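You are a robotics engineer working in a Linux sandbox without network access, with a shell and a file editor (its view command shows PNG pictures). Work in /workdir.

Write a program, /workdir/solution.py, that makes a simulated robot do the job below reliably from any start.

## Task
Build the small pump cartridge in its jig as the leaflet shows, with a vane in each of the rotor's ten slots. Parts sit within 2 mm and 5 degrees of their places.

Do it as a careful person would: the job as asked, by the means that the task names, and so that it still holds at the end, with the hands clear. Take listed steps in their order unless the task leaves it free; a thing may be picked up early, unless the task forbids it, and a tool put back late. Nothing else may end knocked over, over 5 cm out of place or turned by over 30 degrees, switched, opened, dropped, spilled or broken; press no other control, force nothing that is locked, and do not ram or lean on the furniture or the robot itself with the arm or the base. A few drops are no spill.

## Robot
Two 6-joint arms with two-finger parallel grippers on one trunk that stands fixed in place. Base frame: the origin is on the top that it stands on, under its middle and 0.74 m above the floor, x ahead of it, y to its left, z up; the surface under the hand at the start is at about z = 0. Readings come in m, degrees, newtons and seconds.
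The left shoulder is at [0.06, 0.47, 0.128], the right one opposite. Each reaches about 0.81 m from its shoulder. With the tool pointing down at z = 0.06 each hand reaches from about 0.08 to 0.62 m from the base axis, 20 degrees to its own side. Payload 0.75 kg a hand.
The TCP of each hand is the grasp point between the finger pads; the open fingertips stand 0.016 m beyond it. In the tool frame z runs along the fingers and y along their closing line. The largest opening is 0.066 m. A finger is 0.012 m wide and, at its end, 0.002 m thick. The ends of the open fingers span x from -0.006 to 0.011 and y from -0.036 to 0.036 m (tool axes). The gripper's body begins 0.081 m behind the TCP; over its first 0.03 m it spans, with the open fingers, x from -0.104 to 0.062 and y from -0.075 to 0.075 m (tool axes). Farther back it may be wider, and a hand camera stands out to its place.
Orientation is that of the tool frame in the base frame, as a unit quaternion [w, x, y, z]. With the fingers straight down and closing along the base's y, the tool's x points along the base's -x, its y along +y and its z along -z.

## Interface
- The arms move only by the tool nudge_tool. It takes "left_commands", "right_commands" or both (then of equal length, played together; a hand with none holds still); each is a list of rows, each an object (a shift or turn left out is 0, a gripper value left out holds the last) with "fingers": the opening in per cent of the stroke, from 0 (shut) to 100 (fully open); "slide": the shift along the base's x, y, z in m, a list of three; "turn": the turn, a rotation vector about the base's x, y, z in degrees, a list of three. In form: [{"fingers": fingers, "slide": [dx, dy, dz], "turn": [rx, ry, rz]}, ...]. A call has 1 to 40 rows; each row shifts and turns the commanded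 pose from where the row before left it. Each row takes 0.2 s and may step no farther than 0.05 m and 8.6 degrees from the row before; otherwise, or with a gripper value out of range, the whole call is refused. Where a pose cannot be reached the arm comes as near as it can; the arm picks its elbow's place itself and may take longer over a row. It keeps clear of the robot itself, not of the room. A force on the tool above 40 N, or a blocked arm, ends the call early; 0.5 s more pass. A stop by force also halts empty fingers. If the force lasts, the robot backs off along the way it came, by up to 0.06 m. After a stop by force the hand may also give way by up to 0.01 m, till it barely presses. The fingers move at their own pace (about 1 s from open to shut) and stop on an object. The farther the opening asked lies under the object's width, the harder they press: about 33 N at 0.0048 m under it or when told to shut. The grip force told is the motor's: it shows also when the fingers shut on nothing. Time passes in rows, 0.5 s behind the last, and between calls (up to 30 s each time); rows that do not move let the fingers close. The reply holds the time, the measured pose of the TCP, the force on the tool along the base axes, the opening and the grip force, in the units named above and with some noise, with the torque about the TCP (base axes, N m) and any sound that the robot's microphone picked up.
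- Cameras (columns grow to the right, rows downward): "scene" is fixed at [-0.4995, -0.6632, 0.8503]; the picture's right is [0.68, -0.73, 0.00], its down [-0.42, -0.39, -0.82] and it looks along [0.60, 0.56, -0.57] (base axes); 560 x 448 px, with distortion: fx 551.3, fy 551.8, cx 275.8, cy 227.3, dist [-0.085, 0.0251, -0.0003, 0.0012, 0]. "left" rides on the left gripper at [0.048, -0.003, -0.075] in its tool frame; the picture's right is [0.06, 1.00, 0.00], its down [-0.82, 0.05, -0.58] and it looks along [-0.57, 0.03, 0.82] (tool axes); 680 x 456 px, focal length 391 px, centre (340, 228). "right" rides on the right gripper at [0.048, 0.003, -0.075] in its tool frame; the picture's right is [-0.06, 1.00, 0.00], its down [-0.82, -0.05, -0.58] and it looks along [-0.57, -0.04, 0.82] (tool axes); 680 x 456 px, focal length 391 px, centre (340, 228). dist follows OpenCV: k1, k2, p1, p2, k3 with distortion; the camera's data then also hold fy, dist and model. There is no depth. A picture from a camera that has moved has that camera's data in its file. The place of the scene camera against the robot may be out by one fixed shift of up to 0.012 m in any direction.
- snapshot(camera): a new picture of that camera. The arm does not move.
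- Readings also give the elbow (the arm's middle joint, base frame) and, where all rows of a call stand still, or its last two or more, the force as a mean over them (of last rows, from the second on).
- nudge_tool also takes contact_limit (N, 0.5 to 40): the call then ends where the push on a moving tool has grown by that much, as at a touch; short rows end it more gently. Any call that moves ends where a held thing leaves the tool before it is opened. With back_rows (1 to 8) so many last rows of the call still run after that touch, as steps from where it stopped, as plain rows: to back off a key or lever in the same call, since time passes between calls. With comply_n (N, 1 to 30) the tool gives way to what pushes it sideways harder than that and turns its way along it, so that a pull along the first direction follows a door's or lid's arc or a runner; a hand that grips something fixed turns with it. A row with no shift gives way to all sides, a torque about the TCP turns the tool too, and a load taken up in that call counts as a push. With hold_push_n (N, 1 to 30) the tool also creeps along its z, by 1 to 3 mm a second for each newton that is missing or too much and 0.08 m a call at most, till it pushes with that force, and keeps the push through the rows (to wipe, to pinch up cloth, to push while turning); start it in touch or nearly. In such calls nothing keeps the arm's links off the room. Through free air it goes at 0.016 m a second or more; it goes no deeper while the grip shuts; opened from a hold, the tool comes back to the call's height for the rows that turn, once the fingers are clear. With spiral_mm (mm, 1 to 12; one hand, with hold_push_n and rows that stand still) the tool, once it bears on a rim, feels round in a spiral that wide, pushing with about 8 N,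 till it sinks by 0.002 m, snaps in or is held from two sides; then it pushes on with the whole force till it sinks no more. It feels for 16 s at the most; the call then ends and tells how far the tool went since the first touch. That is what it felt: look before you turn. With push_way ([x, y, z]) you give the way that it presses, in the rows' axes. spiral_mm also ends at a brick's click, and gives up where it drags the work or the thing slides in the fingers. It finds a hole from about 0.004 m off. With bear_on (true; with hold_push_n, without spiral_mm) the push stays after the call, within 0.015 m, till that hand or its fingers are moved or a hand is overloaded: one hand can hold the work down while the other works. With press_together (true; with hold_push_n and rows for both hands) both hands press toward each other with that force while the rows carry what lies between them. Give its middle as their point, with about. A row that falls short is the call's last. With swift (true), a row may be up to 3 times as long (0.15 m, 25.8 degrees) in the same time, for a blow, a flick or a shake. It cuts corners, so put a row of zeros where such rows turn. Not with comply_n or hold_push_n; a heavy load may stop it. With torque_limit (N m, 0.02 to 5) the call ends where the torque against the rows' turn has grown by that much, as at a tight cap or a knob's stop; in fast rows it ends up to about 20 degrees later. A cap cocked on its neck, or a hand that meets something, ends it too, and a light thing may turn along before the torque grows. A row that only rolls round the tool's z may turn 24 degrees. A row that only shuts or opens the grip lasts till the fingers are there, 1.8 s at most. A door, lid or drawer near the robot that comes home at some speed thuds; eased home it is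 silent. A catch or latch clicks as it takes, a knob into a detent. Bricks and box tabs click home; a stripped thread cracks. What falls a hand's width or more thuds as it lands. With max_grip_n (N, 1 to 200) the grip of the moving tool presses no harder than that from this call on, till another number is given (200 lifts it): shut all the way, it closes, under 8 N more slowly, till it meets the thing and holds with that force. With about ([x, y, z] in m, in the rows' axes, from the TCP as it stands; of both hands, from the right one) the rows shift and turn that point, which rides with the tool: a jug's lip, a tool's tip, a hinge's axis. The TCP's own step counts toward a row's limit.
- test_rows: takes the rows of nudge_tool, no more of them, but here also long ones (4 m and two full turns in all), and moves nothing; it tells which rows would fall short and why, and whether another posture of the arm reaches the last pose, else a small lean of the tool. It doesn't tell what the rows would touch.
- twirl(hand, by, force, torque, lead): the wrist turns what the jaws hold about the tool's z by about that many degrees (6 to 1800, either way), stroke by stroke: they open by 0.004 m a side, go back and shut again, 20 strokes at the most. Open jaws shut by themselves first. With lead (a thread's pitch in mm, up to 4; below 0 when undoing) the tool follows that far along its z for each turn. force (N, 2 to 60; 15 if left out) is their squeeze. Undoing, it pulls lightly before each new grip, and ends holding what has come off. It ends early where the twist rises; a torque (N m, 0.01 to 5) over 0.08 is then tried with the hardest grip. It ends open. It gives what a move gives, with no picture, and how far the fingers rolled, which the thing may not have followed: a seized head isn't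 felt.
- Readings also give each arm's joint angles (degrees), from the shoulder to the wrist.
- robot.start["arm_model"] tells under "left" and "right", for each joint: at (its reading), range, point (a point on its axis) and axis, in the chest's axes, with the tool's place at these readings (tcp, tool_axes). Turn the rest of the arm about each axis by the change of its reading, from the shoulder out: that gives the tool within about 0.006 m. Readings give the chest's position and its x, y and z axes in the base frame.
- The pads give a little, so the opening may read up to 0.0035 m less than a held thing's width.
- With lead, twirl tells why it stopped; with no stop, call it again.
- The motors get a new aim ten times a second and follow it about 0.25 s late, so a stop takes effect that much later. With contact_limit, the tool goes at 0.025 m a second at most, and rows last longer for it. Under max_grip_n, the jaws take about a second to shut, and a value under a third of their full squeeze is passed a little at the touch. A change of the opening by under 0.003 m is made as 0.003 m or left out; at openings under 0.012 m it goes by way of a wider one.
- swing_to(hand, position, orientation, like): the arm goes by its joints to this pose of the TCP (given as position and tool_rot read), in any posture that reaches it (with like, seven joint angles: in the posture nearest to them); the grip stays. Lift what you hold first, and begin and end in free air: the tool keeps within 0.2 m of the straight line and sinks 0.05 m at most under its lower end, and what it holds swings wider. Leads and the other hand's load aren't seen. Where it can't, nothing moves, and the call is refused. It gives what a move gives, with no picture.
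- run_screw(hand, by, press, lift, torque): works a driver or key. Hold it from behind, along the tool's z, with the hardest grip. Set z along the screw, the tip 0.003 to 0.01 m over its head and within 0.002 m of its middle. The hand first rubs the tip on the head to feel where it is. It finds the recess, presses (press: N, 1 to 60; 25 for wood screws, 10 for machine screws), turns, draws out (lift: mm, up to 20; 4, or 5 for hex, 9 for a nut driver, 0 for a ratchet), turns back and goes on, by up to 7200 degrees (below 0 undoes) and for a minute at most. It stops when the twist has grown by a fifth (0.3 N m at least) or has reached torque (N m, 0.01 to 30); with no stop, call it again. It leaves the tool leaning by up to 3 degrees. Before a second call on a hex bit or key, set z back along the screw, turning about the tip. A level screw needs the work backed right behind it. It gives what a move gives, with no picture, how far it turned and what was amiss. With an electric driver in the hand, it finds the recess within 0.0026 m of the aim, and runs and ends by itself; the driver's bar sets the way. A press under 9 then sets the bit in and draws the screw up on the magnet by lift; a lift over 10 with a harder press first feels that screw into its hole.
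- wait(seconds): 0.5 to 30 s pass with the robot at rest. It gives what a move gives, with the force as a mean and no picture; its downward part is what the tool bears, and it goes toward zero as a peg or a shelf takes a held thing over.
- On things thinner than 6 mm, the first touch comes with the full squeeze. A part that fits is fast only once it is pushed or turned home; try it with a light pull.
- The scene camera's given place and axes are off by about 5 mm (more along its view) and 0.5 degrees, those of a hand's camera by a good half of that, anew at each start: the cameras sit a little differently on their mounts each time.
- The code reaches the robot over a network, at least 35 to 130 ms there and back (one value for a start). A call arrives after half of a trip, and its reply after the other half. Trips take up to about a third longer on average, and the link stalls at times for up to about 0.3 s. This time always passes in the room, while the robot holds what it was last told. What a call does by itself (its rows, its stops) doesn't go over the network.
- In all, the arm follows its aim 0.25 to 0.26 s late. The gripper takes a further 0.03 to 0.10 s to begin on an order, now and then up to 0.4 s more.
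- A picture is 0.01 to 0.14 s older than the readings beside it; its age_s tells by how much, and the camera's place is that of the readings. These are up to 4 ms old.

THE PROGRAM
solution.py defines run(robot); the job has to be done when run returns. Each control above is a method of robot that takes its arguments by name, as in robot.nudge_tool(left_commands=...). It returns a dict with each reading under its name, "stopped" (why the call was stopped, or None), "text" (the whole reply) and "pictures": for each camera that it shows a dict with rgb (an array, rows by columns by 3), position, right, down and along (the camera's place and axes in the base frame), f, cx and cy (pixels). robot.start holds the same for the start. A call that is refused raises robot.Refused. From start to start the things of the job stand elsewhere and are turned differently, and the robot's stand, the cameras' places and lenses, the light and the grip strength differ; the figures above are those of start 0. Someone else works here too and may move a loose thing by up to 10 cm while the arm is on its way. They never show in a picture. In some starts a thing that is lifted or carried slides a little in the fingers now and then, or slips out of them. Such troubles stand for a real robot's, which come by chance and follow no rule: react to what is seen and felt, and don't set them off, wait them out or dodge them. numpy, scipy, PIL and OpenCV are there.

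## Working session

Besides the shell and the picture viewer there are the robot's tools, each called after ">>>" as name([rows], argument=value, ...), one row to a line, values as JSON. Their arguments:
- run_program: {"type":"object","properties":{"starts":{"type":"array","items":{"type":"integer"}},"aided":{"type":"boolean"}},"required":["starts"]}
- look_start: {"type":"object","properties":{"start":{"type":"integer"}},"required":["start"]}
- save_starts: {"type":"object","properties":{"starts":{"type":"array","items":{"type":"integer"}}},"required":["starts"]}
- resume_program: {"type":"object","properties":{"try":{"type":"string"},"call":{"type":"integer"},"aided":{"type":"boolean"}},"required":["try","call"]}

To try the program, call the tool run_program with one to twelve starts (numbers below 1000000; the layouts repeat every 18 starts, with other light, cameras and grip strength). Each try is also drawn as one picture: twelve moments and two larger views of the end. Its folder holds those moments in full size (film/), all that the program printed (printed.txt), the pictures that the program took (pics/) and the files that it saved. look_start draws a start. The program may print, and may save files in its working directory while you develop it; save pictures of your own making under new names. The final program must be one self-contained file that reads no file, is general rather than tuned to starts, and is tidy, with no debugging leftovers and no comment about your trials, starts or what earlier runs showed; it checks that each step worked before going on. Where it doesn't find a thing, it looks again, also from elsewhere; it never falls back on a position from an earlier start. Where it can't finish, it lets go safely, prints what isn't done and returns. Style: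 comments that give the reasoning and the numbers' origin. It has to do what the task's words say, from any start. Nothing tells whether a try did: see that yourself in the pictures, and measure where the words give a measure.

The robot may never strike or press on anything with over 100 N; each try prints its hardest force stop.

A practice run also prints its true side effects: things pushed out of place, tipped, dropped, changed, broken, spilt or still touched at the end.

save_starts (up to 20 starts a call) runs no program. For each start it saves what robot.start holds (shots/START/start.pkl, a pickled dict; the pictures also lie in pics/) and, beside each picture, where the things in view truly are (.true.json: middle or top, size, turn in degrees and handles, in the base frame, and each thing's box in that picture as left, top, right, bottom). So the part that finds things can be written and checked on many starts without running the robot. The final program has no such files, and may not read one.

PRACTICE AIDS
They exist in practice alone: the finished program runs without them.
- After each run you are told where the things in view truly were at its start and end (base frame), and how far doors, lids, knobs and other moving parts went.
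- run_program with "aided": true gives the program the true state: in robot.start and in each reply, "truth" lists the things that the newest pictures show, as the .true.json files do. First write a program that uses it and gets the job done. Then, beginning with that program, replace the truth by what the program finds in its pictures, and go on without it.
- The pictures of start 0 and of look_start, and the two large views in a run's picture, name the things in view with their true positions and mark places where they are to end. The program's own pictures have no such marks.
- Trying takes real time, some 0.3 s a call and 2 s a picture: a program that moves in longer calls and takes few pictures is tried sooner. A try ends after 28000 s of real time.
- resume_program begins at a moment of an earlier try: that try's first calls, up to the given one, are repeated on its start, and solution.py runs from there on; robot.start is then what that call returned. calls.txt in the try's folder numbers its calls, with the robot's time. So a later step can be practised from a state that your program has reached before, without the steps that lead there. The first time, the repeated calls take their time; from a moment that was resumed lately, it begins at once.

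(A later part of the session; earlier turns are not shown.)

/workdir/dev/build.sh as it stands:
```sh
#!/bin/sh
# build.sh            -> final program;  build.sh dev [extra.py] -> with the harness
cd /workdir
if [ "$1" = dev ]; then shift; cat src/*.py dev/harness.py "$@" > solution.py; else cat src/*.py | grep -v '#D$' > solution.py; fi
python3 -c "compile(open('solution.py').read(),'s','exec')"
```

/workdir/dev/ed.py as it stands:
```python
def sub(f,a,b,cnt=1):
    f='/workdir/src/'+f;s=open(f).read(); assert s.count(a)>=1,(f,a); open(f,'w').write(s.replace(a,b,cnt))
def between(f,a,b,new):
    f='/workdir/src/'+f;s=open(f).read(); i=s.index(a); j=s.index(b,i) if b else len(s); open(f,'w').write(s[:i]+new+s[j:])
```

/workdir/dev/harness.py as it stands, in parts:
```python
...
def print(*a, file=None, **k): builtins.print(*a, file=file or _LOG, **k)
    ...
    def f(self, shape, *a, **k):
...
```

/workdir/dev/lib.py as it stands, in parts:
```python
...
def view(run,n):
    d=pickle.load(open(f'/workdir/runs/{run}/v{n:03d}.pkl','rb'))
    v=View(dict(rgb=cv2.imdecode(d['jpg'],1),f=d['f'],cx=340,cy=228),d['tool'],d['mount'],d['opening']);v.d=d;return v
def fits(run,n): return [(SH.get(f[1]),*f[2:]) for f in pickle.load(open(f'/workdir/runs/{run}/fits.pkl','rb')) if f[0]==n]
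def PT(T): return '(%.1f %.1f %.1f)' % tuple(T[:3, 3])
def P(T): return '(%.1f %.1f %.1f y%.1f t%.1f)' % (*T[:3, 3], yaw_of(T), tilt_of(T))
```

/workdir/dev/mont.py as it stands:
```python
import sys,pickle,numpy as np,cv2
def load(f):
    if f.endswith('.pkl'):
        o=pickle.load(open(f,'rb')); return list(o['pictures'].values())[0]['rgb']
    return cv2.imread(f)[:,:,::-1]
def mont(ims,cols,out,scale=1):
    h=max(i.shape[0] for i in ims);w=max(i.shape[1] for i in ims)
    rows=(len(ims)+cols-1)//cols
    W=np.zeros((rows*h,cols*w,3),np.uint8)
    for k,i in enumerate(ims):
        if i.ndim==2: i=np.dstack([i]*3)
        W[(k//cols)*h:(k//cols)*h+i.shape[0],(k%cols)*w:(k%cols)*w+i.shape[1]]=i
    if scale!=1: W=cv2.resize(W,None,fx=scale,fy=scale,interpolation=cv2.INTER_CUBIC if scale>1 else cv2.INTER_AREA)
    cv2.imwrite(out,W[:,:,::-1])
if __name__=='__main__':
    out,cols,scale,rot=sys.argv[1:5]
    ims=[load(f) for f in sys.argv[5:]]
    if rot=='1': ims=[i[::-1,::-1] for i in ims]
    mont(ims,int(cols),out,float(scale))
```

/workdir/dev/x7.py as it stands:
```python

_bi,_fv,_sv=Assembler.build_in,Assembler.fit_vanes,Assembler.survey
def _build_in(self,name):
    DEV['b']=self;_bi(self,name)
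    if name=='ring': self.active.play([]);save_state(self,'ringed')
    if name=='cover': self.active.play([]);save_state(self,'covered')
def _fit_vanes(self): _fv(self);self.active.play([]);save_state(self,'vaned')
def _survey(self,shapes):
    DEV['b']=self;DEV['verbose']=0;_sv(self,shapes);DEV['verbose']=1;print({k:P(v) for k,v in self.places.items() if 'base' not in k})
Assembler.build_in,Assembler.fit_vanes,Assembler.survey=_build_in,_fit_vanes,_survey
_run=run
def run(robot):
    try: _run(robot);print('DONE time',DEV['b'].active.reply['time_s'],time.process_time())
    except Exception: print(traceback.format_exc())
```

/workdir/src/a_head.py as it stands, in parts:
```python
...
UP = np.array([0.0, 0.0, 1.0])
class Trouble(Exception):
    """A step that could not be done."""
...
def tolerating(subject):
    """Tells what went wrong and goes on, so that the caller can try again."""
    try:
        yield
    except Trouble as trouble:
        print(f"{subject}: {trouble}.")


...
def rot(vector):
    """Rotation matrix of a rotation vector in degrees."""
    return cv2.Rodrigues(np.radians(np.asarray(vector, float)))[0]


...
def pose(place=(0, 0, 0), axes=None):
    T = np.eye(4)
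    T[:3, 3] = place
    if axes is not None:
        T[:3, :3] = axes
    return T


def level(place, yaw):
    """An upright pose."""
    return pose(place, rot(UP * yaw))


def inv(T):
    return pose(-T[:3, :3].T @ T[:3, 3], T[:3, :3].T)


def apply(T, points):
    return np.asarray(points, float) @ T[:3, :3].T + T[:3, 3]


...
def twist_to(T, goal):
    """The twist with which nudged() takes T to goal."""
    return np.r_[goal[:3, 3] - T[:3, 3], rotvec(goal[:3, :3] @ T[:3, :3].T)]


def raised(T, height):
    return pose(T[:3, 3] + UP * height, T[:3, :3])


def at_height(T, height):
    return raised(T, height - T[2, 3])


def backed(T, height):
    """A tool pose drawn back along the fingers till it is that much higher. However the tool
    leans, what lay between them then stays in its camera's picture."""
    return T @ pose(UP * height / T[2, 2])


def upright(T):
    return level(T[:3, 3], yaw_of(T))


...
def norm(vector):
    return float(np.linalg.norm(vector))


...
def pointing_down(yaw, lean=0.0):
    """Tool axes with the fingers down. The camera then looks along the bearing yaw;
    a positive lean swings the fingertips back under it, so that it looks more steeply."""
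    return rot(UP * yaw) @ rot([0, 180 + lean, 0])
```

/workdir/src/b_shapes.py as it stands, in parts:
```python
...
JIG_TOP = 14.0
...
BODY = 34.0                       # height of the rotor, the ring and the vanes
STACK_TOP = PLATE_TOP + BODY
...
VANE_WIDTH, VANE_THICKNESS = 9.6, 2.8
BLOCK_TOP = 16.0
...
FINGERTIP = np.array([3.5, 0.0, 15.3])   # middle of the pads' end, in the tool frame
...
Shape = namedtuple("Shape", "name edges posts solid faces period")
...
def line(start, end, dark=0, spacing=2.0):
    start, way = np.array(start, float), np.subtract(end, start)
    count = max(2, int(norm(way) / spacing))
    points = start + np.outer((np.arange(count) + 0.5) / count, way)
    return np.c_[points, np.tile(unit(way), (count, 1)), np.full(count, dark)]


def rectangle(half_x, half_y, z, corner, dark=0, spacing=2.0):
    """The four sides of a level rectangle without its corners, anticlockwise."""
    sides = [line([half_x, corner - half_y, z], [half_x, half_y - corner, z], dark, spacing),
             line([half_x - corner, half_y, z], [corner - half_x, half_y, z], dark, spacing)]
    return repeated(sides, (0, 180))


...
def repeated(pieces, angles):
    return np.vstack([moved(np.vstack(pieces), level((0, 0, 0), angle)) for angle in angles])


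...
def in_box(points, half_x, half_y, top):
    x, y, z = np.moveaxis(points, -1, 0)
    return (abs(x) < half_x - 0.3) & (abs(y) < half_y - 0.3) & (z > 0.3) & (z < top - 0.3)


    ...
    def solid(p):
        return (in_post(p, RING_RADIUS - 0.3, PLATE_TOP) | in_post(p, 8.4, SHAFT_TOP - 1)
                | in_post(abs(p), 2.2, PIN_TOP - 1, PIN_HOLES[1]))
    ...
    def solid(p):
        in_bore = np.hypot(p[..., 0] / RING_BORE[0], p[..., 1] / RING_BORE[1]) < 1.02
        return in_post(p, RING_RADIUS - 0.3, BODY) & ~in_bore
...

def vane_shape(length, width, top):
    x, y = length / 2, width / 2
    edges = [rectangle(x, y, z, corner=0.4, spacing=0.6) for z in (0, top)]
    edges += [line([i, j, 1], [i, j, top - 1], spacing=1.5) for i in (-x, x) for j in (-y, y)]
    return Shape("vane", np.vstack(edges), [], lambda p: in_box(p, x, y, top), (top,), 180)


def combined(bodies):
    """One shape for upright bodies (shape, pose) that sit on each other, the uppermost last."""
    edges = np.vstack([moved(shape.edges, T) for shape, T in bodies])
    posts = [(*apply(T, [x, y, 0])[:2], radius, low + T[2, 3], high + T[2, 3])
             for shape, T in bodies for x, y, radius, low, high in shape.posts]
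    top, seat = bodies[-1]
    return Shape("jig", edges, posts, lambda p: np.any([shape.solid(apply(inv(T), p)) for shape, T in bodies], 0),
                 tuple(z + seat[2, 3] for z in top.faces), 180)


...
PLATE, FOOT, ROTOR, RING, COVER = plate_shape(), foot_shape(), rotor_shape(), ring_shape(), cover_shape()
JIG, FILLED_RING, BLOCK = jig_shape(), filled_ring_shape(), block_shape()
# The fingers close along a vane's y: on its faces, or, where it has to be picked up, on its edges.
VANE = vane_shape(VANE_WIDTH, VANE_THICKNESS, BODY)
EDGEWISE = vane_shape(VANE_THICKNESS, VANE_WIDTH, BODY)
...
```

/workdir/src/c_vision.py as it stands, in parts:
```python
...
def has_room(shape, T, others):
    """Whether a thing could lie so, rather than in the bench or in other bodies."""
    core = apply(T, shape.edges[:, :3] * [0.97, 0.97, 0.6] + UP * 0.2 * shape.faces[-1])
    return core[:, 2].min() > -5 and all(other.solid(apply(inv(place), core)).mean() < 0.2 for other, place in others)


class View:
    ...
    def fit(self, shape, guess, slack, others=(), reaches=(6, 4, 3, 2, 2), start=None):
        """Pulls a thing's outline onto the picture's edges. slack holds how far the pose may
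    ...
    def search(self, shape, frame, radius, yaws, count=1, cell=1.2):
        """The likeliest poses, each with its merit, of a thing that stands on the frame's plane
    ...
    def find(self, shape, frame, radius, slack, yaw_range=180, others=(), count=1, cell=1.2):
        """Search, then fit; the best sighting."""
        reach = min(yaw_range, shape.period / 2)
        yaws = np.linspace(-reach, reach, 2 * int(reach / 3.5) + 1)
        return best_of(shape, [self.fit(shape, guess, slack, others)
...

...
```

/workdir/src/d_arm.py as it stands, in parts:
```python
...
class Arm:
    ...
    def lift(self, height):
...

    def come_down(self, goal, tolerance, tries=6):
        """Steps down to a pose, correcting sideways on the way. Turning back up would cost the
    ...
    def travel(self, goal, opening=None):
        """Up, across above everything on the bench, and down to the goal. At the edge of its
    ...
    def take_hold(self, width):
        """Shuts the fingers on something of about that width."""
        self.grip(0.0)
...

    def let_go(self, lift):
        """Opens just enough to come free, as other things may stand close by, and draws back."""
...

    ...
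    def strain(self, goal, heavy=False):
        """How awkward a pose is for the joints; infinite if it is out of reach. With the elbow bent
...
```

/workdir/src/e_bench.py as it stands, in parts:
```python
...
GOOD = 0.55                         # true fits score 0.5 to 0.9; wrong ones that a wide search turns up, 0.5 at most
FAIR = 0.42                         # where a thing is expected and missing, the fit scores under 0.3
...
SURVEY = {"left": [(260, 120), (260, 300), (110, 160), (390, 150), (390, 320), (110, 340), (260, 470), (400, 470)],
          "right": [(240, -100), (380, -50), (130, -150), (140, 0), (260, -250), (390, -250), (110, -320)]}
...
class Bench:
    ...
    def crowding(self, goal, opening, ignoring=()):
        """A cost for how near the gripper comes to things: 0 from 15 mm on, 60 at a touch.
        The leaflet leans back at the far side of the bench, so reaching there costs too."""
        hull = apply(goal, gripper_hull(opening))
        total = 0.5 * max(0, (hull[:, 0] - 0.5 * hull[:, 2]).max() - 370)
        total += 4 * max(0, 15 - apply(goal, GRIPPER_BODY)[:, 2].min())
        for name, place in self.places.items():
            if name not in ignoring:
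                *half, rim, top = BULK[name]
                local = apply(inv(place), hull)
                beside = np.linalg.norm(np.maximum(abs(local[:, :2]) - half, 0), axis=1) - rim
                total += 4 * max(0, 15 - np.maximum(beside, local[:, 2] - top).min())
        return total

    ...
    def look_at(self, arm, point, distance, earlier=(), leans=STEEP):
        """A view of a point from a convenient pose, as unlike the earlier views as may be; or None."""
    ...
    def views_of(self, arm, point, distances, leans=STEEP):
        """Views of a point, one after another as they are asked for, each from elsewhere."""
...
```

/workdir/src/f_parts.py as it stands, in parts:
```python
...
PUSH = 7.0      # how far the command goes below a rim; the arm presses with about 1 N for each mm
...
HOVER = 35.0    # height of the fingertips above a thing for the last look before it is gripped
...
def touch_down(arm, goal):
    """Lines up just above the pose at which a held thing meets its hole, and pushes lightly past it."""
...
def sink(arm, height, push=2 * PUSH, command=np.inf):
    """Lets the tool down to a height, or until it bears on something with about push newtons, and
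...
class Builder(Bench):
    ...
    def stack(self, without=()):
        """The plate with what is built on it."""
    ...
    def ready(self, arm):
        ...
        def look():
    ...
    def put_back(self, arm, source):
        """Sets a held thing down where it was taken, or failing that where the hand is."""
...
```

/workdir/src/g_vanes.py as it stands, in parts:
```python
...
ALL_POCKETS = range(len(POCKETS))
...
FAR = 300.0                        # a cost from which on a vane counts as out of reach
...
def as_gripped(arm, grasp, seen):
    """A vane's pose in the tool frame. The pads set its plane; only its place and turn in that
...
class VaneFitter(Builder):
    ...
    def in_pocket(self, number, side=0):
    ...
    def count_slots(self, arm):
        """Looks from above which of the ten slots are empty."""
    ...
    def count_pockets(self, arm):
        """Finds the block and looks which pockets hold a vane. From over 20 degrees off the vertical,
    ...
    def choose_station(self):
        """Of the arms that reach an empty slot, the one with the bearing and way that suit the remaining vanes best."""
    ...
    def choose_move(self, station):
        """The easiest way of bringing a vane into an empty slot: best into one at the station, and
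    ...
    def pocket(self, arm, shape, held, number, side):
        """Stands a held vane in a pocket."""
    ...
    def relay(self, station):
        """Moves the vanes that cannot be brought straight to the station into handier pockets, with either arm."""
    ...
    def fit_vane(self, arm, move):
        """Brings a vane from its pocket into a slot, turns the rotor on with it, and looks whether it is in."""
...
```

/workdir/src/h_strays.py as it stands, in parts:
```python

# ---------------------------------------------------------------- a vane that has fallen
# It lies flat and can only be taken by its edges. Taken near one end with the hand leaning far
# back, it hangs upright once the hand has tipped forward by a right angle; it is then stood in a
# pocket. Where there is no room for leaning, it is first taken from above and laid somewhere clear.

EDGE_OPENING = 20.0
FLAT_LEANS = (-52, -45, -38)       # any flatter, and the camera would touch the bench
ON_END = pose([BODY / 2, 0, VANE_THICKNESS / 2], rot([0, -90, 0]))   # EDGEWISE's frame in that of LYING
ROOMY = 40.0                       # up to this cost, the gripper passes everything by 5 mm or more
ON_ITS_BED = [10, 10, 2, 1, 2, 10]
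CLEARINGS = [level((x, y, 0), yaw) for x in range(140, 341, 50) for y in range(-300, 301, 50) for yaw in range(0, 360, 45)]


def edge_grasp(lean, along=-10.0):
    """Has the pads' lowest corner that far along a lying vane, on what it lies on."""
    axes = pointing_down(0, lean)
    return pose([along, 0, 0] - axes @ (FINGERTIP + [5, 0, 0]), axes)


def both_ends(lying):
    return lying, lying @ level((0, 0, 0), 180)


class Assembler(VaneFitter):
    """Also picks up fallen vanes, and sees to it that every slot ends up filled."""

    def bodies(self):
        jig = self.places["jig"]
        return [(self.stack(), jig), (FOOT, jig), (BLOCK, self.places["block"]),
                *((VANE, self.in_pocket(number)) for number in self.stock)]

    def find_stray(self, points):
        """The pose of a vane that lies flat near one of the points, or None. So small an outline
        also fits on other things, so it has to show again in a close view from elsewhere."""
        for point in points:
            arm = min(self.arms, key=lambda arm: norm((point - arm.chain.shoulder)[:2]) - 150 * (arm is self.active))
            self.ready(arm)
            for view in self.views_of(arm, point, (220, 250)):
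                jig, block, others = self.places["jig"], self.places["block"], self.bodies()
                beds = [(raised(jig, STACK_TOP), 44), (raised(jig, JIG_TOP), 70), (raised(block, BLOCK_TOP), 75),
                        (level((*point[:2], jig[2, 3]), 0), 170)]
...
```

View /workdir/pics/m1.png

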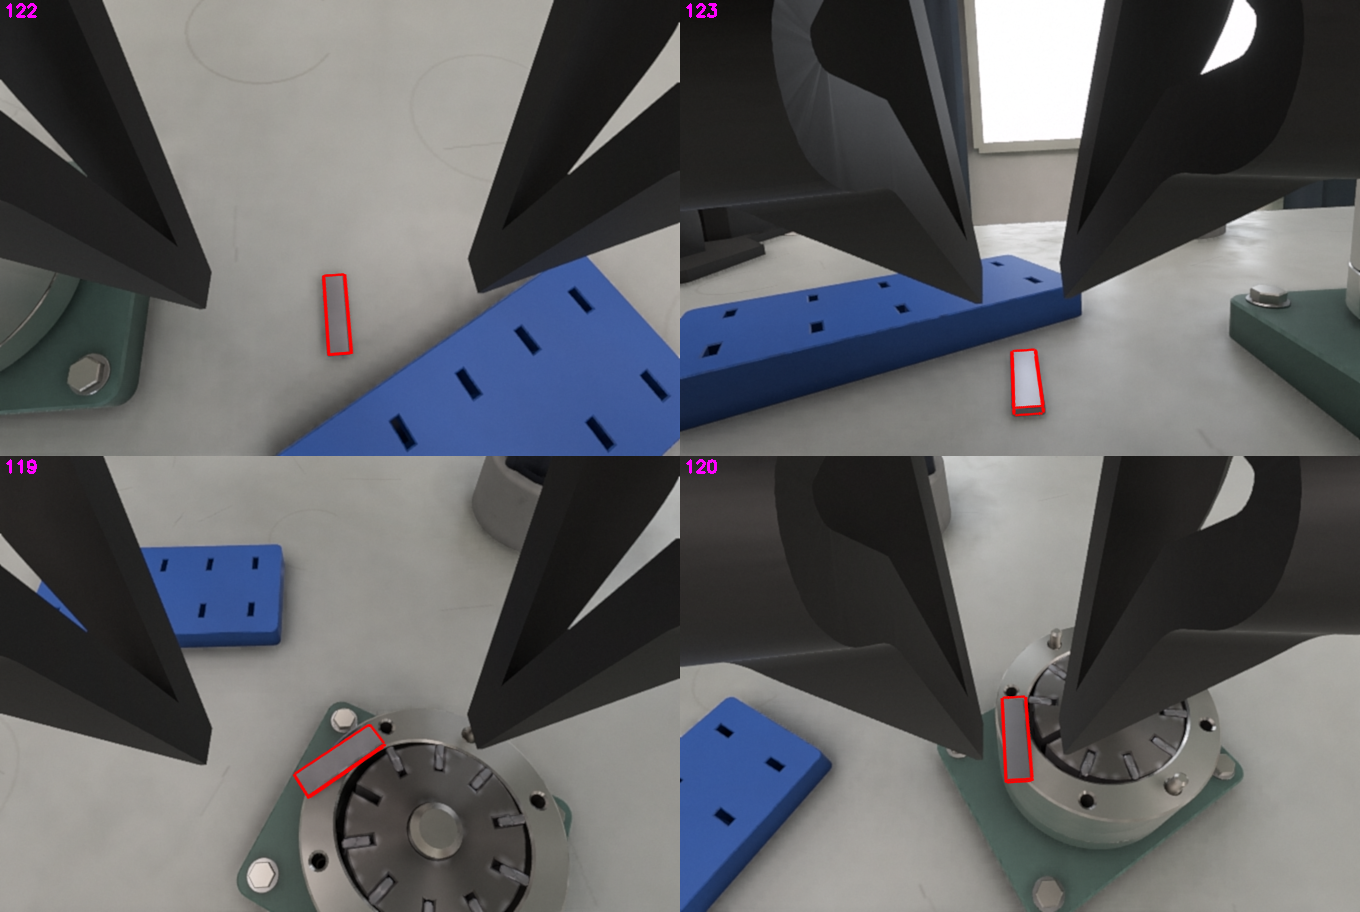

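```bash
cd /workdir/dev && cat > t13.py <<'E'
from lib import *
def lying_shape(w=VANE_WIDTH,e=0.4,s=1.5):
    x,y=BODY/2,w/2
    half=[line(a,b,spacing=sp) for z in (0,VANE_THICKNESS) for a,b,sp in (([x,0.6-y,z],[x,y-0.6,z],e),([x-0.6,y,z],[0.6-x,y,z],s))]
    return Shape("vane",repeated(half,(0,180)),[],lambda p:in_box(p,x,y,VANE_THICKNESS),(VANE_THICKNESS,),180)
F=pickle.load(open('/workdir/runs/029_start40/fits.pkl','rb'))
for n in (119,120,122,123,130,131,138,139):
    v=view('029_start40',n);T=[f[2] for f in F if f[0]==n and f[1]=='vane'][-1]
    if n in(123,131,139): T=level((242,-145,1),0)
    out=[]
    for w in (8.4,8.8,9.2,9.6,10):
        s=v.find(lying_shape(w),at_height(upright(T),66 if n<121 else 1),15,[10,10,0.1,0.3,0.1,10],8);out.append('%.1f %s %.2f'%(w,PT(s.pose),s.score))
    print(n,s.seen,' | '.join(out))
L=lying_shape(9.2)
for n in (79,80,82,89,91,99,101,102,118):
    v=view('029_start40',n);T=[f[2] for f in F if f[0]==n and f[1]=='vane'][-1]
    s=v.find(L,upright(T),8,[10,10,0.1,0.3,0.1,10],8);print(n,P(s.pose),s.score,s.seen)
E
python3 t13.py
```

```text
119 129 8.4 (255.8 -39.9 66.0) 0.65 | 8.8 (255.9 -39.7 66.0) 0.65 | 9.2 (255.8 -39.9 66.0) 0.68 | 9.6 (255.7 -39.9 66.0) 0.66 | 10.0 (255.6 -40.1 66.0) 0.61
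120 150 8.4 (255.8 -40.6 66.0) 0.65 | 8.8 (256.0 -40.2 66.0) 0.64 | 9.2 (256.0 -40.3 66.0) 0.70 | 9.6 (255.9 -40.4 66.0) 0.67 | 10.0 (255.5 -41.3 66.0) 0.60
122 150 8.4 (242.0 -145.5 1.0) 0.71 | 8.8 (242.0 -145.6 1.0) 0.76 | 9.2 (242.0 -145.7 1.0) 0.72 | 9.6 (241.9 -145.4 1.0) 0.65 | 10.0 (241.3 -145.2 1.0) 0.81
123 150 8.4 (242.6 -143.5 1.0) 0.84 | 8.8 (242.6 -143.4 1.0) 0.76 | 9.2 (242.6 -143.2 1.0) 0.77 | 9.6 (242.6 -143.8 1.0) 0.75 | 10.0 (242.6 -143.6 1.0) 0.75
130 150 8.4 (240.9 -145.8 1.0) 0.61 | 8.8 (240.9 -145.6 1.0) 0.60 | 9.2 (240.9 -145.3 1.0) 0.69 | 9.6 (240.9 -145.2 1.0) 0.76 | 10.0 (240.9 -145.1 1.0) 0.74
131 150 8.4 (242.6 -143.8 1.0) 0.81 | 8.8 (242.6 -143.6 1.0) 0.75 | 9.2 (242.6 -143.4 1.0) 0.76 | 9.6 (242.6 -143.6 1.0) 0.65 | 10.0 (242.6 -143.8 1.0) 0.73
138 150 8.4 (242.0 -145.3 1.0) 0.72 | 8.8 (242.0 -145.3 1.0) 0.75 | 9.2 (242.0 -144.7 1.0) 0.69 | 9.6 (242.0 -144.8 1.0) 0.76 | 10.0 (242.0 -144.9 1.0) 0.74
139 150 8.4 (242.4 -143.7 1.0) 0.83 | 8.8 (242.4 -143.6 1.0) 0.72 | 9.2 (242.4 -143.3 1.0) 0.79 | 9.6 (242.4 -143.3 1.0) 0.67 | 10.0 (242.4 -142.9 1.0) 0.60
79 (321.3 -5.1 13.8 y67.0 t0.0) 0.07972106074417024 120
80 (161.1 -235.4 13.9 y117.5 t0.0) 0.09035024533408913 111
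82 (257.7 -235.1 13.2 y117.8 t0.0) 0.2378830658908961 141
89 (171.2 -245.0 13.5 y117.8 t0.0) 0.17908013967690095 139
91 (210.0 -136.8 13.3 y116.0 t0.0) 0.10647556310106548 139
99 (159.9 -231.8 14.3 y117.4 t0.0) 0.07517351062390704 123
101 (238.7 -193.5 13.8 y117.2 t0.0) 0.0908633279000877 139
102 (241.2 -194.5 13.4 y117.0 t0.0) 0.13249388782410773 120
118 (269.6 -46.7 14.2 y160.8 t0.0) 0.09621799415679295 121
```

```bash
cd /workdir/dev && python3 - <<'E'
from ed import *
between('b_shapes.py','def vane_shape','def combined','''def vane_shape(length, width):
    x, y = length / 2, width / 2
    edges = [rectangle(x, y, z, corner=0.4, spacing=0.6) for z in (0, BODY)]
    edges += [line([i, j, 1], [i, j, BODY - 1], spacing=1.5) for i in (-x, x) for j in (-y, y)]
    return Shape("vane", np.vstack(edges), [], lambda p: in_box(p, x, y, BODY), (BODY,), 180)


def lying_shape():
    """A vane on its face. Its ends get as many samples as its sides, or any two long edges would pass for it."""
    x, y, top = BODY / 2, VANE_WIDTH / 2 - 0.2, VANE_THICKNESS
    ends = [line([x, 0.6 - y, z], [x, y - 0.6, z], spacing=0.4) for z in (0, top)]
    sides = [line([x - 0.6, y, z], [0.6 - x, y, z], spacing=1.5) for z in (0, top)]
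    return Shape("vane", repeated(ends + sides, (0, 180)), [], lambda p: in_box(p, x, y, top), (top,), 180)


''')
between('b_shapes.py','VANE = vane_shape',None,'''VANE, EDGEWISE = vane_shape(VANE_WIDTH, VANE_THICKNESS), vane_shape(VANE_THICKNESS, VANE_WIDTH)
LYING = lying_shape()
''')
open('/workdir/src/h_strays.py','w').write('''

# ---------------------------------------------------------------- a vane that has fallen
# It lies flat and can only be taken by its edges. Taken near one end with the hand leaning far
# back, it hangs upright once the hand has tipped forward by a right angle; it is then stood in a
# pocket. Where there is no room for leaning, it is first taken from above and laid somewhere clear.

EDGE_OPENING = 20.0
ON_END = pose([BODY / 2, 0, VANE_THICKNESS / 2], rot([0, -90, 0]))   # EDGEWISE's frame in that of LYING
ROOMY = 40.0                               # up to this cost, the gripper passes everything by 5 mm or more
ON_ITS_BED = [10, 10, 0.1, 0.3, 0.1, 10]   # so small a thing tells its distance badly, so its height is taken as known
CLEARINGS = [level((x, y, 0), yaw) for x, y, yaw in product(range(140, 341, 50), range(-300, 301, 50), range(0, 360, 45))]


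def edge_grasp(lean, along):
    """Has the pads' lowest corner that far along a lying vane, on what it lies on."""
    axes = pointing_down(0, lean)
    return pose([along, 0, 0] - axes @ (FINGERTIP + [5, 0, 0]), axes)


FLAT_GRASP = edge_grasp(-45, -10)


def both_ends(lying):
    return lying, lying @ level((0, 0, 0), 180)


def is_solid(points, bodies):
    return np.any([shape.solid(apply(inv(T), points)) for shape, T in bodies], axis=0)


class Assembler(VaneFitter):
    """Also picks up fallen vanes, and sees to it that every slot ends up filled."""

    def bodies(self):
        jig = self.places["jig"]
        return [(self.stack(), jig), (FOOT, jig), (BLOCK, self.places["block"]),
                *((VANE, self.in_pocket(number)) for number in self.stock)]

    def strays_in(self, view, point):
        """What looks like a lying vane, on the stack, the jig's foot, the block or the bench; the likeliest first."""
        jig, block, others = upright(self.places["jig"]), upright(self.places["block"]), self.bodies()
        bench = level((*point[:2], jig[2, 3]), 0)
        beds = (raised(jig, STACK_TOP), 46), (raised(jig, JIG_TOP), 80), (raised(block, BLOCK_TOP), 80), (bench, 170)
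        sightings = [view.fit(LYING, guess, ON_ITS_BED, others) for bed, radius in beds
                     for _, guess in view.search(LYING, bed, radius, np.arange(0, 180, 6), 4, 1.0)
                     if (bed is bench or is_solid(apply(guess, -2 * UP), others)) and has_room(LYING, guess, others)]
        return sorted((s for s in sightings if s.score > FAIR and s.seen > 50), key=lambda s: -s.score)

    def find_stray(self, points):
        """The pose of a vane that lies near one of the points, or None. So small an outline also fits
        on other things, so it has to show again in a close view from elsewhere."""
        for point in points:
            arm = min(self.arms, key=lambda arm: norm((point - arm.chain.shoulder)[:2]) - 150 * (arm is self.active))
            self.ready(arm)
            for view in self.views_of(arm, point, (220, 250)):
                for sighting in self.strays_in(view, point)[:2]:
                    print('STRAY?', P(sighting.pose), sighting.score)  #D
                    close = self.look_at(arm, sighting.pose[:3, 3], 160, [view])
                    if close is not None:
                        sighting = close.find(LYING, upright(sighting.pose), 8, ON_ITS_BED, 8, self.bodies())
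                        if sighting.score > GOOD and sighting.seen > 50:
                            return upright(sighting.pose)
        return None

    def pick_up(self, arm, lying, grasp):
        """Takes a lying vane with the fingertips resting lightly beside it. Returns its pose in the tool frame."""
        def seen(near, radius):
            sighting = arm.look().find(LYING, near, radius, ON_ITS_BED, 8, self.bodies(), count=3)
            if sighting.score < FAIR:
                raise Trouble("it is no longer where it was")
            return upright(sighting.pose)
        self.ready(arm)
        arm.travel(backed(lying @ pose([-10, 0, 0]) @ grasp, HOVER), opening=EDGE_OPENING)
        lying = seen(lying, 30)
        for tries_left in (2, 1, 0):
            arm.come_down(raised(lying @ grasp, 12), 1.5)
            touch_down(arm, lying @ grasp)
            # The fingertips now rest on its bed, which tells its true height.
            lying = seen(raised(lying, (arm.pose - lying @ grasp)[2, 3]), 10)
            print('touched', twist_to(lying @ grasp, arm.pose), arm.force)  #D
            if norm((arm.pose - lying @ grasp)[:2, 3]) < 3 or not tries_left:
                break
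            arm.lift(16)
        arm.take_hold(VANE_WIDTH)
        held = as_gripped(arm, grasp, lying)
        arm.lift(45)
        return held

    def move_clear(self, lying, stander):
        """Lays a vane where the arm that is to stand it up has room to lean, and returns that place."""
        def awkwardness(arm, end, grasp):
            tips = apply(end @ grasp, list(product((-3, 3, 10), (-14, -10, 10, 14), (8, 13))))
            return self.cost(arm, end @ grasp, EDGE_OPENING, ["jig", "block"]) + 20 * is_solid(tips, self.bodies()).sum()
        grasps = [edge_grasp(lean, along) for lean, along in product((0, -20), (-5, -14, 4))]
        arm, lying, grasp = min(product(self.arms, both_ends(lying), grasps), key=lambda way: awkwardness(*way))
        spots = [(cost + self.cost(arm, end @ grasp, EDGE_OPENING) + 0.02 * norm((end - lying)[:3, 3]), end)
                 for spot in CLEARINGS for cost in [self.cost(stander, spot @ FLAT_GRASP)] if cost < ROOMY / 2
                 for end in both_ends(spot)]
        cost, spot = min(spots, key=lambda pair: pair[0], default=(np.inf, None))
        if cost > ROOMY:
            raise Trouble("there is no clear place for it within reach")
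        print('CLEAR', arm.side, P(spot), cost, awkwardness(arm, lying, grasp))  #D
        self.pick_up(arm, lying, grasp)
        self.put_back(arm, raised(spot, arm.jig[2, 3] - 2) @ grasp)
        arm.let_go(40)
        return spot[:3, 3]

    def tipped_cost(self, arm, number, side):
        """How awkward it is to stand a vane that is held by its edges in a pocket."""
        goal = self.in_pocket(number, side) @ inv(ON_END) @ FLAT_GRASP
        return self.cost(arm, goal, EDGE_OPENING, ["block"]) + arm.strain(raised(goal, 50))

    def rescue(self, lying):
        """Brings a lying vane back into the block. While no free pocket is within reach, it is only laid clear."""
        arm, number, side = min(product(self.arms, set(ALL_POCKETS) - self.stock, (-90, 90)),
                                key=lambda way: self.tipped_cost(*way))
        if self.tipped_cost(arm, number, side) >= FAR:
            self.move_clear(lying, self.active)
            return
        for _ in range(3):
            end = min(both_ends(lying), key=lambda end: self.cost(arm, end @ FLAT_GRASP, EDGE_OPENING))
            print('RESCUE', arm.side, P(end), self.cost(arm, end @ FLAT_GRASP, EDGE_OPENING), number, side, self.tipped_cost(arm, number, side))  #D
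            if self.cost(arm, end @ FLAT_GRASP, EDGE_OPENING) < ROOMY:
                self.pocket(arm, EDGEWISE, self.pick_up(arm, end, FLAT_GRASP) @ ON_END, number, side)
                return
            lying = self.find_stray([self.move_clear(lying, arm)])
            if lying is None:
                break
        raise Trouble("it does not lie as it was laid")

    def gather(self, points):
        """Counts the pockets anew. If a vane is missing, looks for it round the points and takes
        it back. Returns False if it stays missing."""
        self.count_pockets(self.active)
        if len(self.stock) >= len(self.empty):
            return True
        lying = self.find_stray(points)
        if lying is not None:
            self.rescue(lying)
        return lying is not None

    def fill_slots(self):
        """Fits the vanes that stand in the block."""
        station = self.choose_station()
        for _ in range(2):   # the arms see things a little apart, so the choice is made again with the arm's own view
            arm = station.arm
            self.ready(arm)
            self.count_pockets(arm)
            station = self.choose_station()
            print('STATION', station.arm.side, station[1:])  #D
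            if station.arm is arm:
                break
        self.ready(station.arm)
        while self.empty and self.stock:
            move = self.choose_move(station)
            if move is None:
                self.relay(station)
                return
            self.fit_vane(station.arm, move)

    def fit_vanes(self):
        """Goes on until all ten slots are seen to be filled."""
        everywhere, mishaps = [np.array([x, y, 0.0]) for x, y in SURVEY["right"] + SURVEY["left"]], []
        for _ in range(14):
            with tolerating("The vanes"):
                if mishaps:
                    self.gather(mishaps)
                self.count_slots(self.active)
                print('EMPTY', len(self.empty))  #D
                if not self.empty:
                    return
                if not self.stock and not self.gather(everywhere):
                    break
                self.fill_slots()
                mishaps = []
                continue
            mishaps = [self.active.pose[:3, 3] * [1, 1, 0]]
            with tolerating("The vanes"):
                if self.active.holding:
                    sink(self.active, self.active.pose[2, 3] - 20, PUSH)
                self.active.let_go(40)
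        raise Trouble(f"{len(self.empty)} of the slots could not be filled")
''')
E
cat > t14.py <<'E'
from t3 import *
for s in range(18):
    b=bench(s,Assembler)
    for k in('rotor','ring'): del b.places[k]
    print(s,PT(b.places['block']),[[int(min(999,*(b.tipped_cost(a,n,sd) for sd in(-90,90)))) for n in range(10)] for a in b.arms])
E
python3 t14.py; cd ..; dev/build.sh dev dev/x7.py
```

```text
0 (193.0 -118.0 0.0) [[999, 999, 999, 999, 999, 999, 999, 999, 999, 999], [8, 8, 8, 9, 9, 8, 8, 8, 8, 8]]
1 (129.0 -11.0 0.0) [[999, 999, 999, 999, 999, 999, 81, 75, 17, 11], [999, 999, 999, 999, 999, 29, 35, 999, 999, 999]]
2 (308.0 -15.0 0.0) [[8, 101, 179, 149, 90, 8, 97, 171, 148, 87], [9, 9, 9, 9, 9, 9, 9, 9, 9, 9]]
3 (142.0 -4.0 0.0) [[999, 999, 999, 999, 999, 999, 999, 999, 999, 999], [9, 9, 10, 20, 32, 8, 9, 9, 9, 14]]
4 (198.0 -204.0 0.0) [[999, 999, 999, 999, 999, 999, 999, 999, 999, 999], [8, 8, 8, 8, 8, 7, 7, 7, 7, 7]]
5 (245.0 -80.0 0.0) [[34, 36, 999, 999, 999, 29, 22, 18, 44, 999], [7, 7, 8, 8, 8, 7, 7, 7, 7, 8]]
6 (148.0 -114.0 0.0) [[999, 18, 69, 173, 163, 20, 8, 66, 167, 157], [20, 14, 72, 175, 999, 4, 4, 63, 166, 999]]
7 (140.0 39.0 0.0) [[22, 31, 52, 59, 59, 30, 144, 200, 149, 113], [999, 999, 999, 999, 999, 999, 999, 999, 999, 999]]
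8 (160.0 -137.0 0.0) [[999, 21, 25, 135, 196, 20, 10, 20, 131, 188], [16, 12, 23, 134, 999, 4, 4, 17, 129, 37]]
9 (257.0 -91.0 0.0) [[28, 30, 31, 33, 35, 999, 999, 999, 999, 999], [7, 8, 8, 8, 8, 7, 7, 7, 7, 8]]
10 (108.0 -229.0 0.0) [[999, 999, 999, 999, 999, 999, 999, 999, 999, 188], [999, 999, 999, 999, 999, 19, 18, 70, 174, 176]]
11 (235.0 -15.0 0.0) [[9, 110, 223, 153, 116, 9, 108, 216, 150, 114], [10, 10, 10, 11, 11, 9, 10, 10, 10, 10]]
12 (242.0 -86.0 0.0) [[7, 7, 11, 100, 129, 7, 6, 8, 42, 50], [4, 15, 24, 18, 15, 4, 13, 14, 14, 14]]
13 (260.0 -174.0 0.0) [[18, 13, 9, 108, 192, 999, 9, 8, 110, 199], [6, 6, 5, 9, 9, 6, 6, 5, 9, 9]]
14 (231.0 -116.0 0.0) [[10, 8, 71, 186, 184, 8, 8, 8, 60, 68], [4, 5, 15, 14, 14, 5, 5, 11, 11, 11]]
15 (353.0 -126.0 0.0) [[14, 9, 124, 232, 150, 21, 16, 126, 231, 150], [7, 7, 26, 22, 17, 19, 14, 44, 39, 34]]
16 (79.0 -150.0 0.0) [[999, 999, 999, 999, 999, 999, 999, 999, 999, 999], [999, 999, 999, 999, 999, 12, 13, 22, 999, 999]]
17 (205.0 -136.0 0.0) [[999, 999, 999, 999, 999, 29, 43, 95, 97, 80], [9, 9, 9, 9, 9, 8, 9, 8, 8, 9]]
```

```bash
cd /workdir/dev && python3 - <<'E'
from ed import *
sub('h_strays.py','if self.tipped_cost(arm, number, side) >= FAR:','if self.tipped_cost(arm, number, side) > ROOMY:')
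sub('e_bench.py','''                total += 4 * max(0, 15 - np.maximum(beside, local[:, 2] - top).min())
''','''                gap = np.maximum(beside, local[:, 2] - top).min()
                total += 4 * max(0, 15 - gap) + 20 * max(0, -gap)
''')
E
cd ..; dev/build.sh dev dev/x7.py
```

```text
(no output)
```

>>> run_program(starts=[40,55,67,57,73,74,79,83])

```text
start 40: the program ran to its end; ended at 983 s after 553 calls; force stops 0; side effects: none; picture: runs/030_start40/film.png
truly, at the start (base frame, m): slotted rotor middle [0.412, -0.072, 0.017], turned -142.0 degrees; small cam ring middle [0.237, 0.174, 0.017], turned 100.0 degrees; inlet cover middle [0.396, 0.193, 0.014], turned -159.0 degrees; small vane middle [0.153, -0.16, 0.021], turned 28.0 degrees; small vane middle [0.167, -0.186, 0.021], turned 28.0 degrees; small vane middle [0.181, -0.213, 0.021], turned 28.0 degrees; small vane middle [0.195, -0.239, 0.021], turned 28.0 degrees; small vane middle [0.209, -0.266, 0.021], turned 28.0 degrees; small vane middle [0.187, -0.142, 0.021], turned 28.0 degrees; small vane middle [0.201, -0.168, 0.021], turned 28.0 degrees; small vane middle [0.215, -0.195, 0.021], turned 28.0 degrees; small vane middle [0.229, -0.221, 0.021], turned 28.0 degrees; small vane middle [0.243, -0.248, 0.021], turned 28.0 degrees; outlet plate middle [0.27, 0.0, 0.041], turned -90.0 degrees; vane block middle [0.198, -0.204, 0.008], turned -62.0 degrees; leaflet middle [0.589, -0.092, 0.133], turned -90.0 degrees
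truly, at the end (base frame, m): small cam ring middle [0.27, 0.0, 0.049], turned 89.0 degrees; inlet cover middle [0.27, 0.0, 0.08], turned 89.0 degrees; vane block middle [0.201, -0.206, 0.008], turned -63.0 degrees; lid middle [0.62, 0.56, 0.153], turned -80.0 degrees; box of nitrile gloves middle [0.62, -0.53, 0.033], turned -98.0 degrees; penetrating oil can middle [0.62, 0.56, 0.081], turned -80.0 degrees; outlet plate middle [0.27, 0.0, 0.041], turned -91.0 degrees

start 55: the program ran to its end; ended at 1123 s after 644 calls; force stops 0; side effects: none; picture: runs/030_start55/film.png
truly, at the start (base frame, m): slotted rotor middle [0.461, 0.345, 0.017], turned -161.0 degrees; small cam ring middle [0.206, 0.384, 0.017], turned 45.0 degrees; inlet cover middle [0.397, 0.178, 0.014], turned 62.0 degrees; small vane middle [0.114, 0.05, 0.021], turned -4.0 degrees; small vane middle [0.112, 0.02, 0.021], turned -4.0 degrees; small vane middle [0.108, -0.04, 0.021], turned -4.0 degrees; small vane middle [0.152, 0.047, 0.021], turned -4.0 degrees; small vane middle [0.15, 0.017, 0.021], turned -4.0 degrees; small vane middle [0.148, -0.013, 0.021], turned -4.0 degrees; small vane middle [0.143, -0.073, 0.021], turned -4.0 degrees; outlet plate middle [0.27, 0.05, 0.041], turned -90.0 degrees; vane block middle [0.129, -0.011, 0.008], turned -94.0 degrees; leaflet middle [0.605, -0.026, 0.133], turned -91.0 degrees
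truly, at the end (base frame, m): small cam ring middle [0.27, 0.05, 0.049], turned 88.0 degrees; inlet cover middle [0.27, 0.05, 0.08], turned -92.0 degrees; outlet plate middle [0.27, 0.05, 0.041], turned -92.0 degrees; box of nitrile gloves middle [0.62, -0.48, 0.033], turned -98.0 degrees; lid middle [0.62, 0.61, 0.153], turned -80.0 degrees

start 67: the program ran to its end; ended at 972 s after 567 calls; force stops 1, the hardest at 40 N; side effects: none; picture: runs/030_start67/film.png
truly, at the start (base frame, m): slotted rotor middle [0.091, 0.081, 0.017], turned -116.0 degrees; small cam ring middle [0.251, 0.24, 0.017], turned 156.0 degrees; inlet cover middle [0.457, 0.316, 0.014], turned -124.0 degrees; lid middle [0.62, 0.61, 0.153], turned -80.0 degrees; penetrating oil can middle [0.62, 0.61, 0.081], turned -80.0 degrees; vane block middle [0.26, -0.174, 0.008], turned -91.0 degrees; leaflet middle [0.496, -0.128, 0.133], turned -97.0 degrees; box of nitrile gloves middle [0.62, -0.48, 0.033], turned -98.0 degrees
truly, at the end (base frame, m): small cam ring middle [0.27, 0.05, 0.049], turned 89.0 degrees; inlet cover middle [0.27, 0.05, 0.08], turned 89.0 degrees; vane block middle [0.261, -0.178, 0.008], turned -91.0 degrees; leaflet middle [0.496, -0.128, 0.133], turned -97.0 degrees; outlet plate middle [0.27, 0.05, 0.041], turned -91.0 degrees; lid middle [0.62, 0.61, 0.153], turned -80.0 degrees; box of nitrile gloves middle [0.62, -0.48, 0.033], turned -98.0 degrees

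start 57: the program ran to its end; ended at 812 s after 484 calls; force stops 0; side effects: none; picture: runs/030_start57/film.png
truly, at the start (base frame, m): slotted rotor middle [0.201, 0.313, 0.017], turned 138.0 degrees; small cam ring middle [0.319, 0.413, 0.017], turned 97.0 degrees; inlet cover middle [0.349, 0.207, 0.014], turned 50.0 degrees; vane block middle [0.142, -0.004, 0.008], turned -69.0 degrees; outlet plate middle [0.22, 0.15, 0.041], turned -90.0 degrees; leaflet middle [0.544, 0.085, 0.133], turned -93.0 degrees; lid middle [0.57, 0.71, 0.153], turned -80.0 degrees; penetrating oil can middle [0.57, 0.71, 0.081], turned -80.0 degrees
truly, at the end (base frame, m): small cam ring middle [0.22, 0.15, 0.049], turned 91.0 degrees; inlet cover middle [0.22, 0.15, 0.08], turned -89.0 degrees; outlet plate middle [0.22, 0.15, 0.041], turned -89.0 degrees; box of nitrile gloves middle [0.57, -0.38, 0.033], turned -98.0 degrees

start 73: the program ran to its end; ended at 1039 s after 603 calls; force stops 0; side effects: none; picture: runs/030_start73/film.png
truly, at the start (base frame, m): slotted rotor middle [0.461, 0.345, 0.017], turned -161.0 degrees; small cam ring middle [0.206, 0.384, 0.017], turned 45.0 degrees; inlet cover middle [0.397, 0.178, 0.014], turned 62.0 degrees; small vane middle [0.114, 0.05, 0.021], turned -4.0 degrees; small vane middle [0.112, 0.02, 0.021], turned -4.0 degrees; small vane middle [0.11, -0.01, 0.021], turned -4.0 degrees; small vane middle [0.108, -0.04, 0.021], turned -4.0 degrees; small vane middle [0.105, -0.07, 0.021], turned -4.0 degrees; small vane middle [0.152, 0.047, 0.021], turned -4.0 degrees; small vane middle [0.15, 0.017, 0.021], turned -4.0 degrees; small vane middle [0.148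, -0.013, 0.021], turned -4.0 degrees; small vane middle [0.146, -0.043, 0.021], turned -4.0 degrees; small vane middle [0.143, -0.073, 0.021], turned -4.0 degrees; outlet plate middle [0.27, 0.05, 0.041], turned -90.0 degrees; vane block middle [0.129, -0.011, 0.008], turned -94.0 degrees; leaflet middle [0.605, -0.026, 0.133], turned -91.0 degrees
truly, at the end (base frame, m): small cam ring middle [0.27, 0.05, 0.049], turned 90.0 degrees; inlet cover middle [0.27, 0.05, 0.08], turned 90.0 degrees; outlet plate middle [0.27, 0.05, 0.041], turned -90.0 degrees; box of nitrile gloves middle [0.62, -0.48, 0.033], turned -98.0 degrees; lid middle [0.62, 0.61, 0.153], turned -80.0 degrees

start 74: the program ran to its end; ended at 1161 s after 650 calls; force stops 8, the hardest at 40 N; side effects: none; picture: runs/030_start74/film.png
truly, at the start (base frame, m): slotted rotor middle [0.063, 0.178, 0.017], turned 92.0 degrees; small cam ring middle [0.438, 0.478, 0.017], turned 107.0 degrees; inlet cover middle [0.279, 0.34, 0.014], turned -89.0 degrees; small vane middle [0.29, 0.046, 0.021], turned -1.0 degrees; small vane middle [0.289, 0.016, 0.021], turned -1.0 degrees; small vane middle [0.289, -0.014, 0.021], turned -1.0 degrees; small vane middle [0.288, -0.044, 0.021], turned -1.0 degrees; small vane middle [0.287, -0.074, 0.021], turned -1.0 degrees; small vane middle [0.328, 0.045, 0.021], turned -1.0 degrees; small vane middle [0.327, 0.015, 0.021], turned -1.0 degrees; small vane middle [0.327, -0.015, 0.021], turned -1.0 degrees; small vane middle [0.326, -0.045, 0.021], turned -1.0 degrees; small vane middle [0.325, -0.075, 0.021], turned -1.0 degrees; vane block middle [0.308, -0.015, 0.008], turned -91.0 degrees; outlet plate middle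 [0.27, 0.15, 0.041], turned -90.0 degrees; leaflet middle [0.525, 0.127, 0.133], turned -105.0 degrees
truly, at the end (base frame, m): small cam ring middle [0.27, 0.15, 0.049], turned 90.0 degrees; inlet cover middle [0.27, 0.15, 0.08], turned -90.0 degrees; outlet plate middle [0.27, 0.15, 0.041], turned -90.0 degrees; leaflet middle [0.525, 0.127, 0.133], turned -105.0 degrees; box of nitrile gloves middle [0.62, -0.38, 0.033], turned -98.0 degrees; vane block middle [0.307, -0.017, 0.008], turned -90.0 degrees

start 79: the program ran to its end; ended at 1475 s after 827 calls; force stops 0; side effects: none; picture: runs/030_start79/film.png
truly, at the start (base frame, m): slotted rotor middle [0.146, 0.233, 0.017], turned 161.0 degrees; small cam ring middle [0.365, 0.338, 0.017], turned 65.0 degrees; inlet cover middle [0.388, 0.067, 0.014], turned 162.0 degrees; small vane middle [0.148, 0.102, 0.021], turned -25.0 degrees; small vane middle [0.135, 0.075, 0.021], turned -25.0 degrees; small vane middle [0.122, 0.047, 0.021], turned -25.0 degrees; small vane middle [0.11, 0.02, 0.021], turned -25.0 degrees; small vane middle [0.097, -0.007, 0.021], turned -25.0 degrees; small vane middle [0.182, 0.086, 0.021], turned -25.0 degrees; small vane middle [0.17, 0.059, 0.021], turned -25.0 degrees; small vane middle [0.157, 0.031, 0.021], turned -25.0 degrees; small vane middle [0.144, 0.004, 0.021], turned -25.0 degrees; small vane middle [0.132, -0.023, 0.021], turned -25.0 degrees; outlet plate middle [0.27, 0.15, 0.041], turned -90.0 degrees; vane block middle [0.14, 0.039, 0.008], turned -115.0 degrees; leaflet middle [0.56, 0.144, 0.133], turned -90.0 degrees
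truly, at the end (base frame, m): slotted rotor middle [0.27, 0.15, 0.049], turned -53.0 degrees; small cam ring middle [0.27, 0.15, 0.049], turned 90.0 degrees; inlet cover middle [0.388, 0.067, 0.014], turned 162.0 degrees; small vane middle [0.094, -0.014, 0.021], turned -25.0 degrees; small vane middle [0.128, -0.03, 0.021], turned -25.0 degrees; outlet plate middle [0.27, 0.15, 0.041], turned -90.0 degrees; leaflet middle [0.56, 0.144, 0.133], turned -90.0 degrees; box of nitrile gloves middle [0.62, -0.38, 0.033], turned -98.0 degrees; vane block middle [0.136, 0.032, 0.008], turned -115.0 degrees

start 83: the program ran to its end; ended at 281 s after 171 calls; force stops 0; side effects: none; picture: runs/030_start83/film.png
truly, at the start (base frame, m): slotted rotor middle [0.195, 0.345, 0.017], turned -82.0 degrees; small cam ring middle [0.302, 0.509, 0.017], turned 72.0 degrees; inlet cover middle [0.417, 0.143, 0.014], turned 173.0 degrees; small vane middle [0.219, 0.046, 0.021], turned -3.0 degrees; small vane middle [0.218, 0.016, 0.021], turned -3.0 degrees; small vane middle [0.216, -0.014, 0.021], turned -3.0 degrees; small vane middle [0.214, -0.044, 0.021], turned -3.0 degrees; small vane middle [0.213, -0.073, 0.021], turned -3.0 degrees; small vane middle [0.257, 0.044, 0.021], turned -3.0 degrees; small vane middle [0.256, 0.014, 0.021], turned -3.0 degrees; small vane middle [0.254, -0.016, 0.021], turned -3.0 degrees; small vane middle [0.252, -0.046, 0.021], turned -3.0 degrees; small vane middle [0.251, -0.076, 0.021], turned -3.0 degrees; vane block middle [0.235, -0.015, 0.008], turned -93.0 degrees; outlet plate middle [0.27, 0.15, 0.041], turned -90.0 degrees; leaflet middle [0.586, 0.065, 0.133], turned -89.0 degrees
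truly, at the end (base frame, m): slotted rotor middle [0.27, 0.15, 0.049], turned -91.0 degrees; small cam ring middle [0.27, 0.15, 0.049], turned -90.0 degrees; inlet cover middle [0.417, 0.143, 0.014], turned 173.0 degrees; small vane middle [0.219, 0.046, 0.021], turned -3.0 degrees; small vane middle [0.218, 0.016, 0.021], turned -3.0 degrees; small vane middle [0.216, -0.014, 0.021], turned -3.0 degrees; small vane middle [0.214, -0.044, 0.021], turned -3.0 degrees; small vane middle [0.213, -0.073, 0.021], turned -3.0 degrees; small vane middle [0.257, 0.044, 0.021], turned -3.0 degrees; small vane middle [0.256, 0.014, 0.021], turned -3.0 degrees; small vane middle [0.254, -0.016, 0.021], turned -3.0 degrees; small vane middle [0.252, -0.046, 0.021], turned -3.0 degrees; small vane middle [0.251, -0.076, 0.021], turned -3.0 degrees; outlet plate middle [0.27, 0.15, 0.041], turned -90.0 degrees; vane block middle [0.235, -0.015, 0.008], turned -93.0 degrees; leaflet middle [0.586, 0.065, 0.133], turned -89.0 degrees
```

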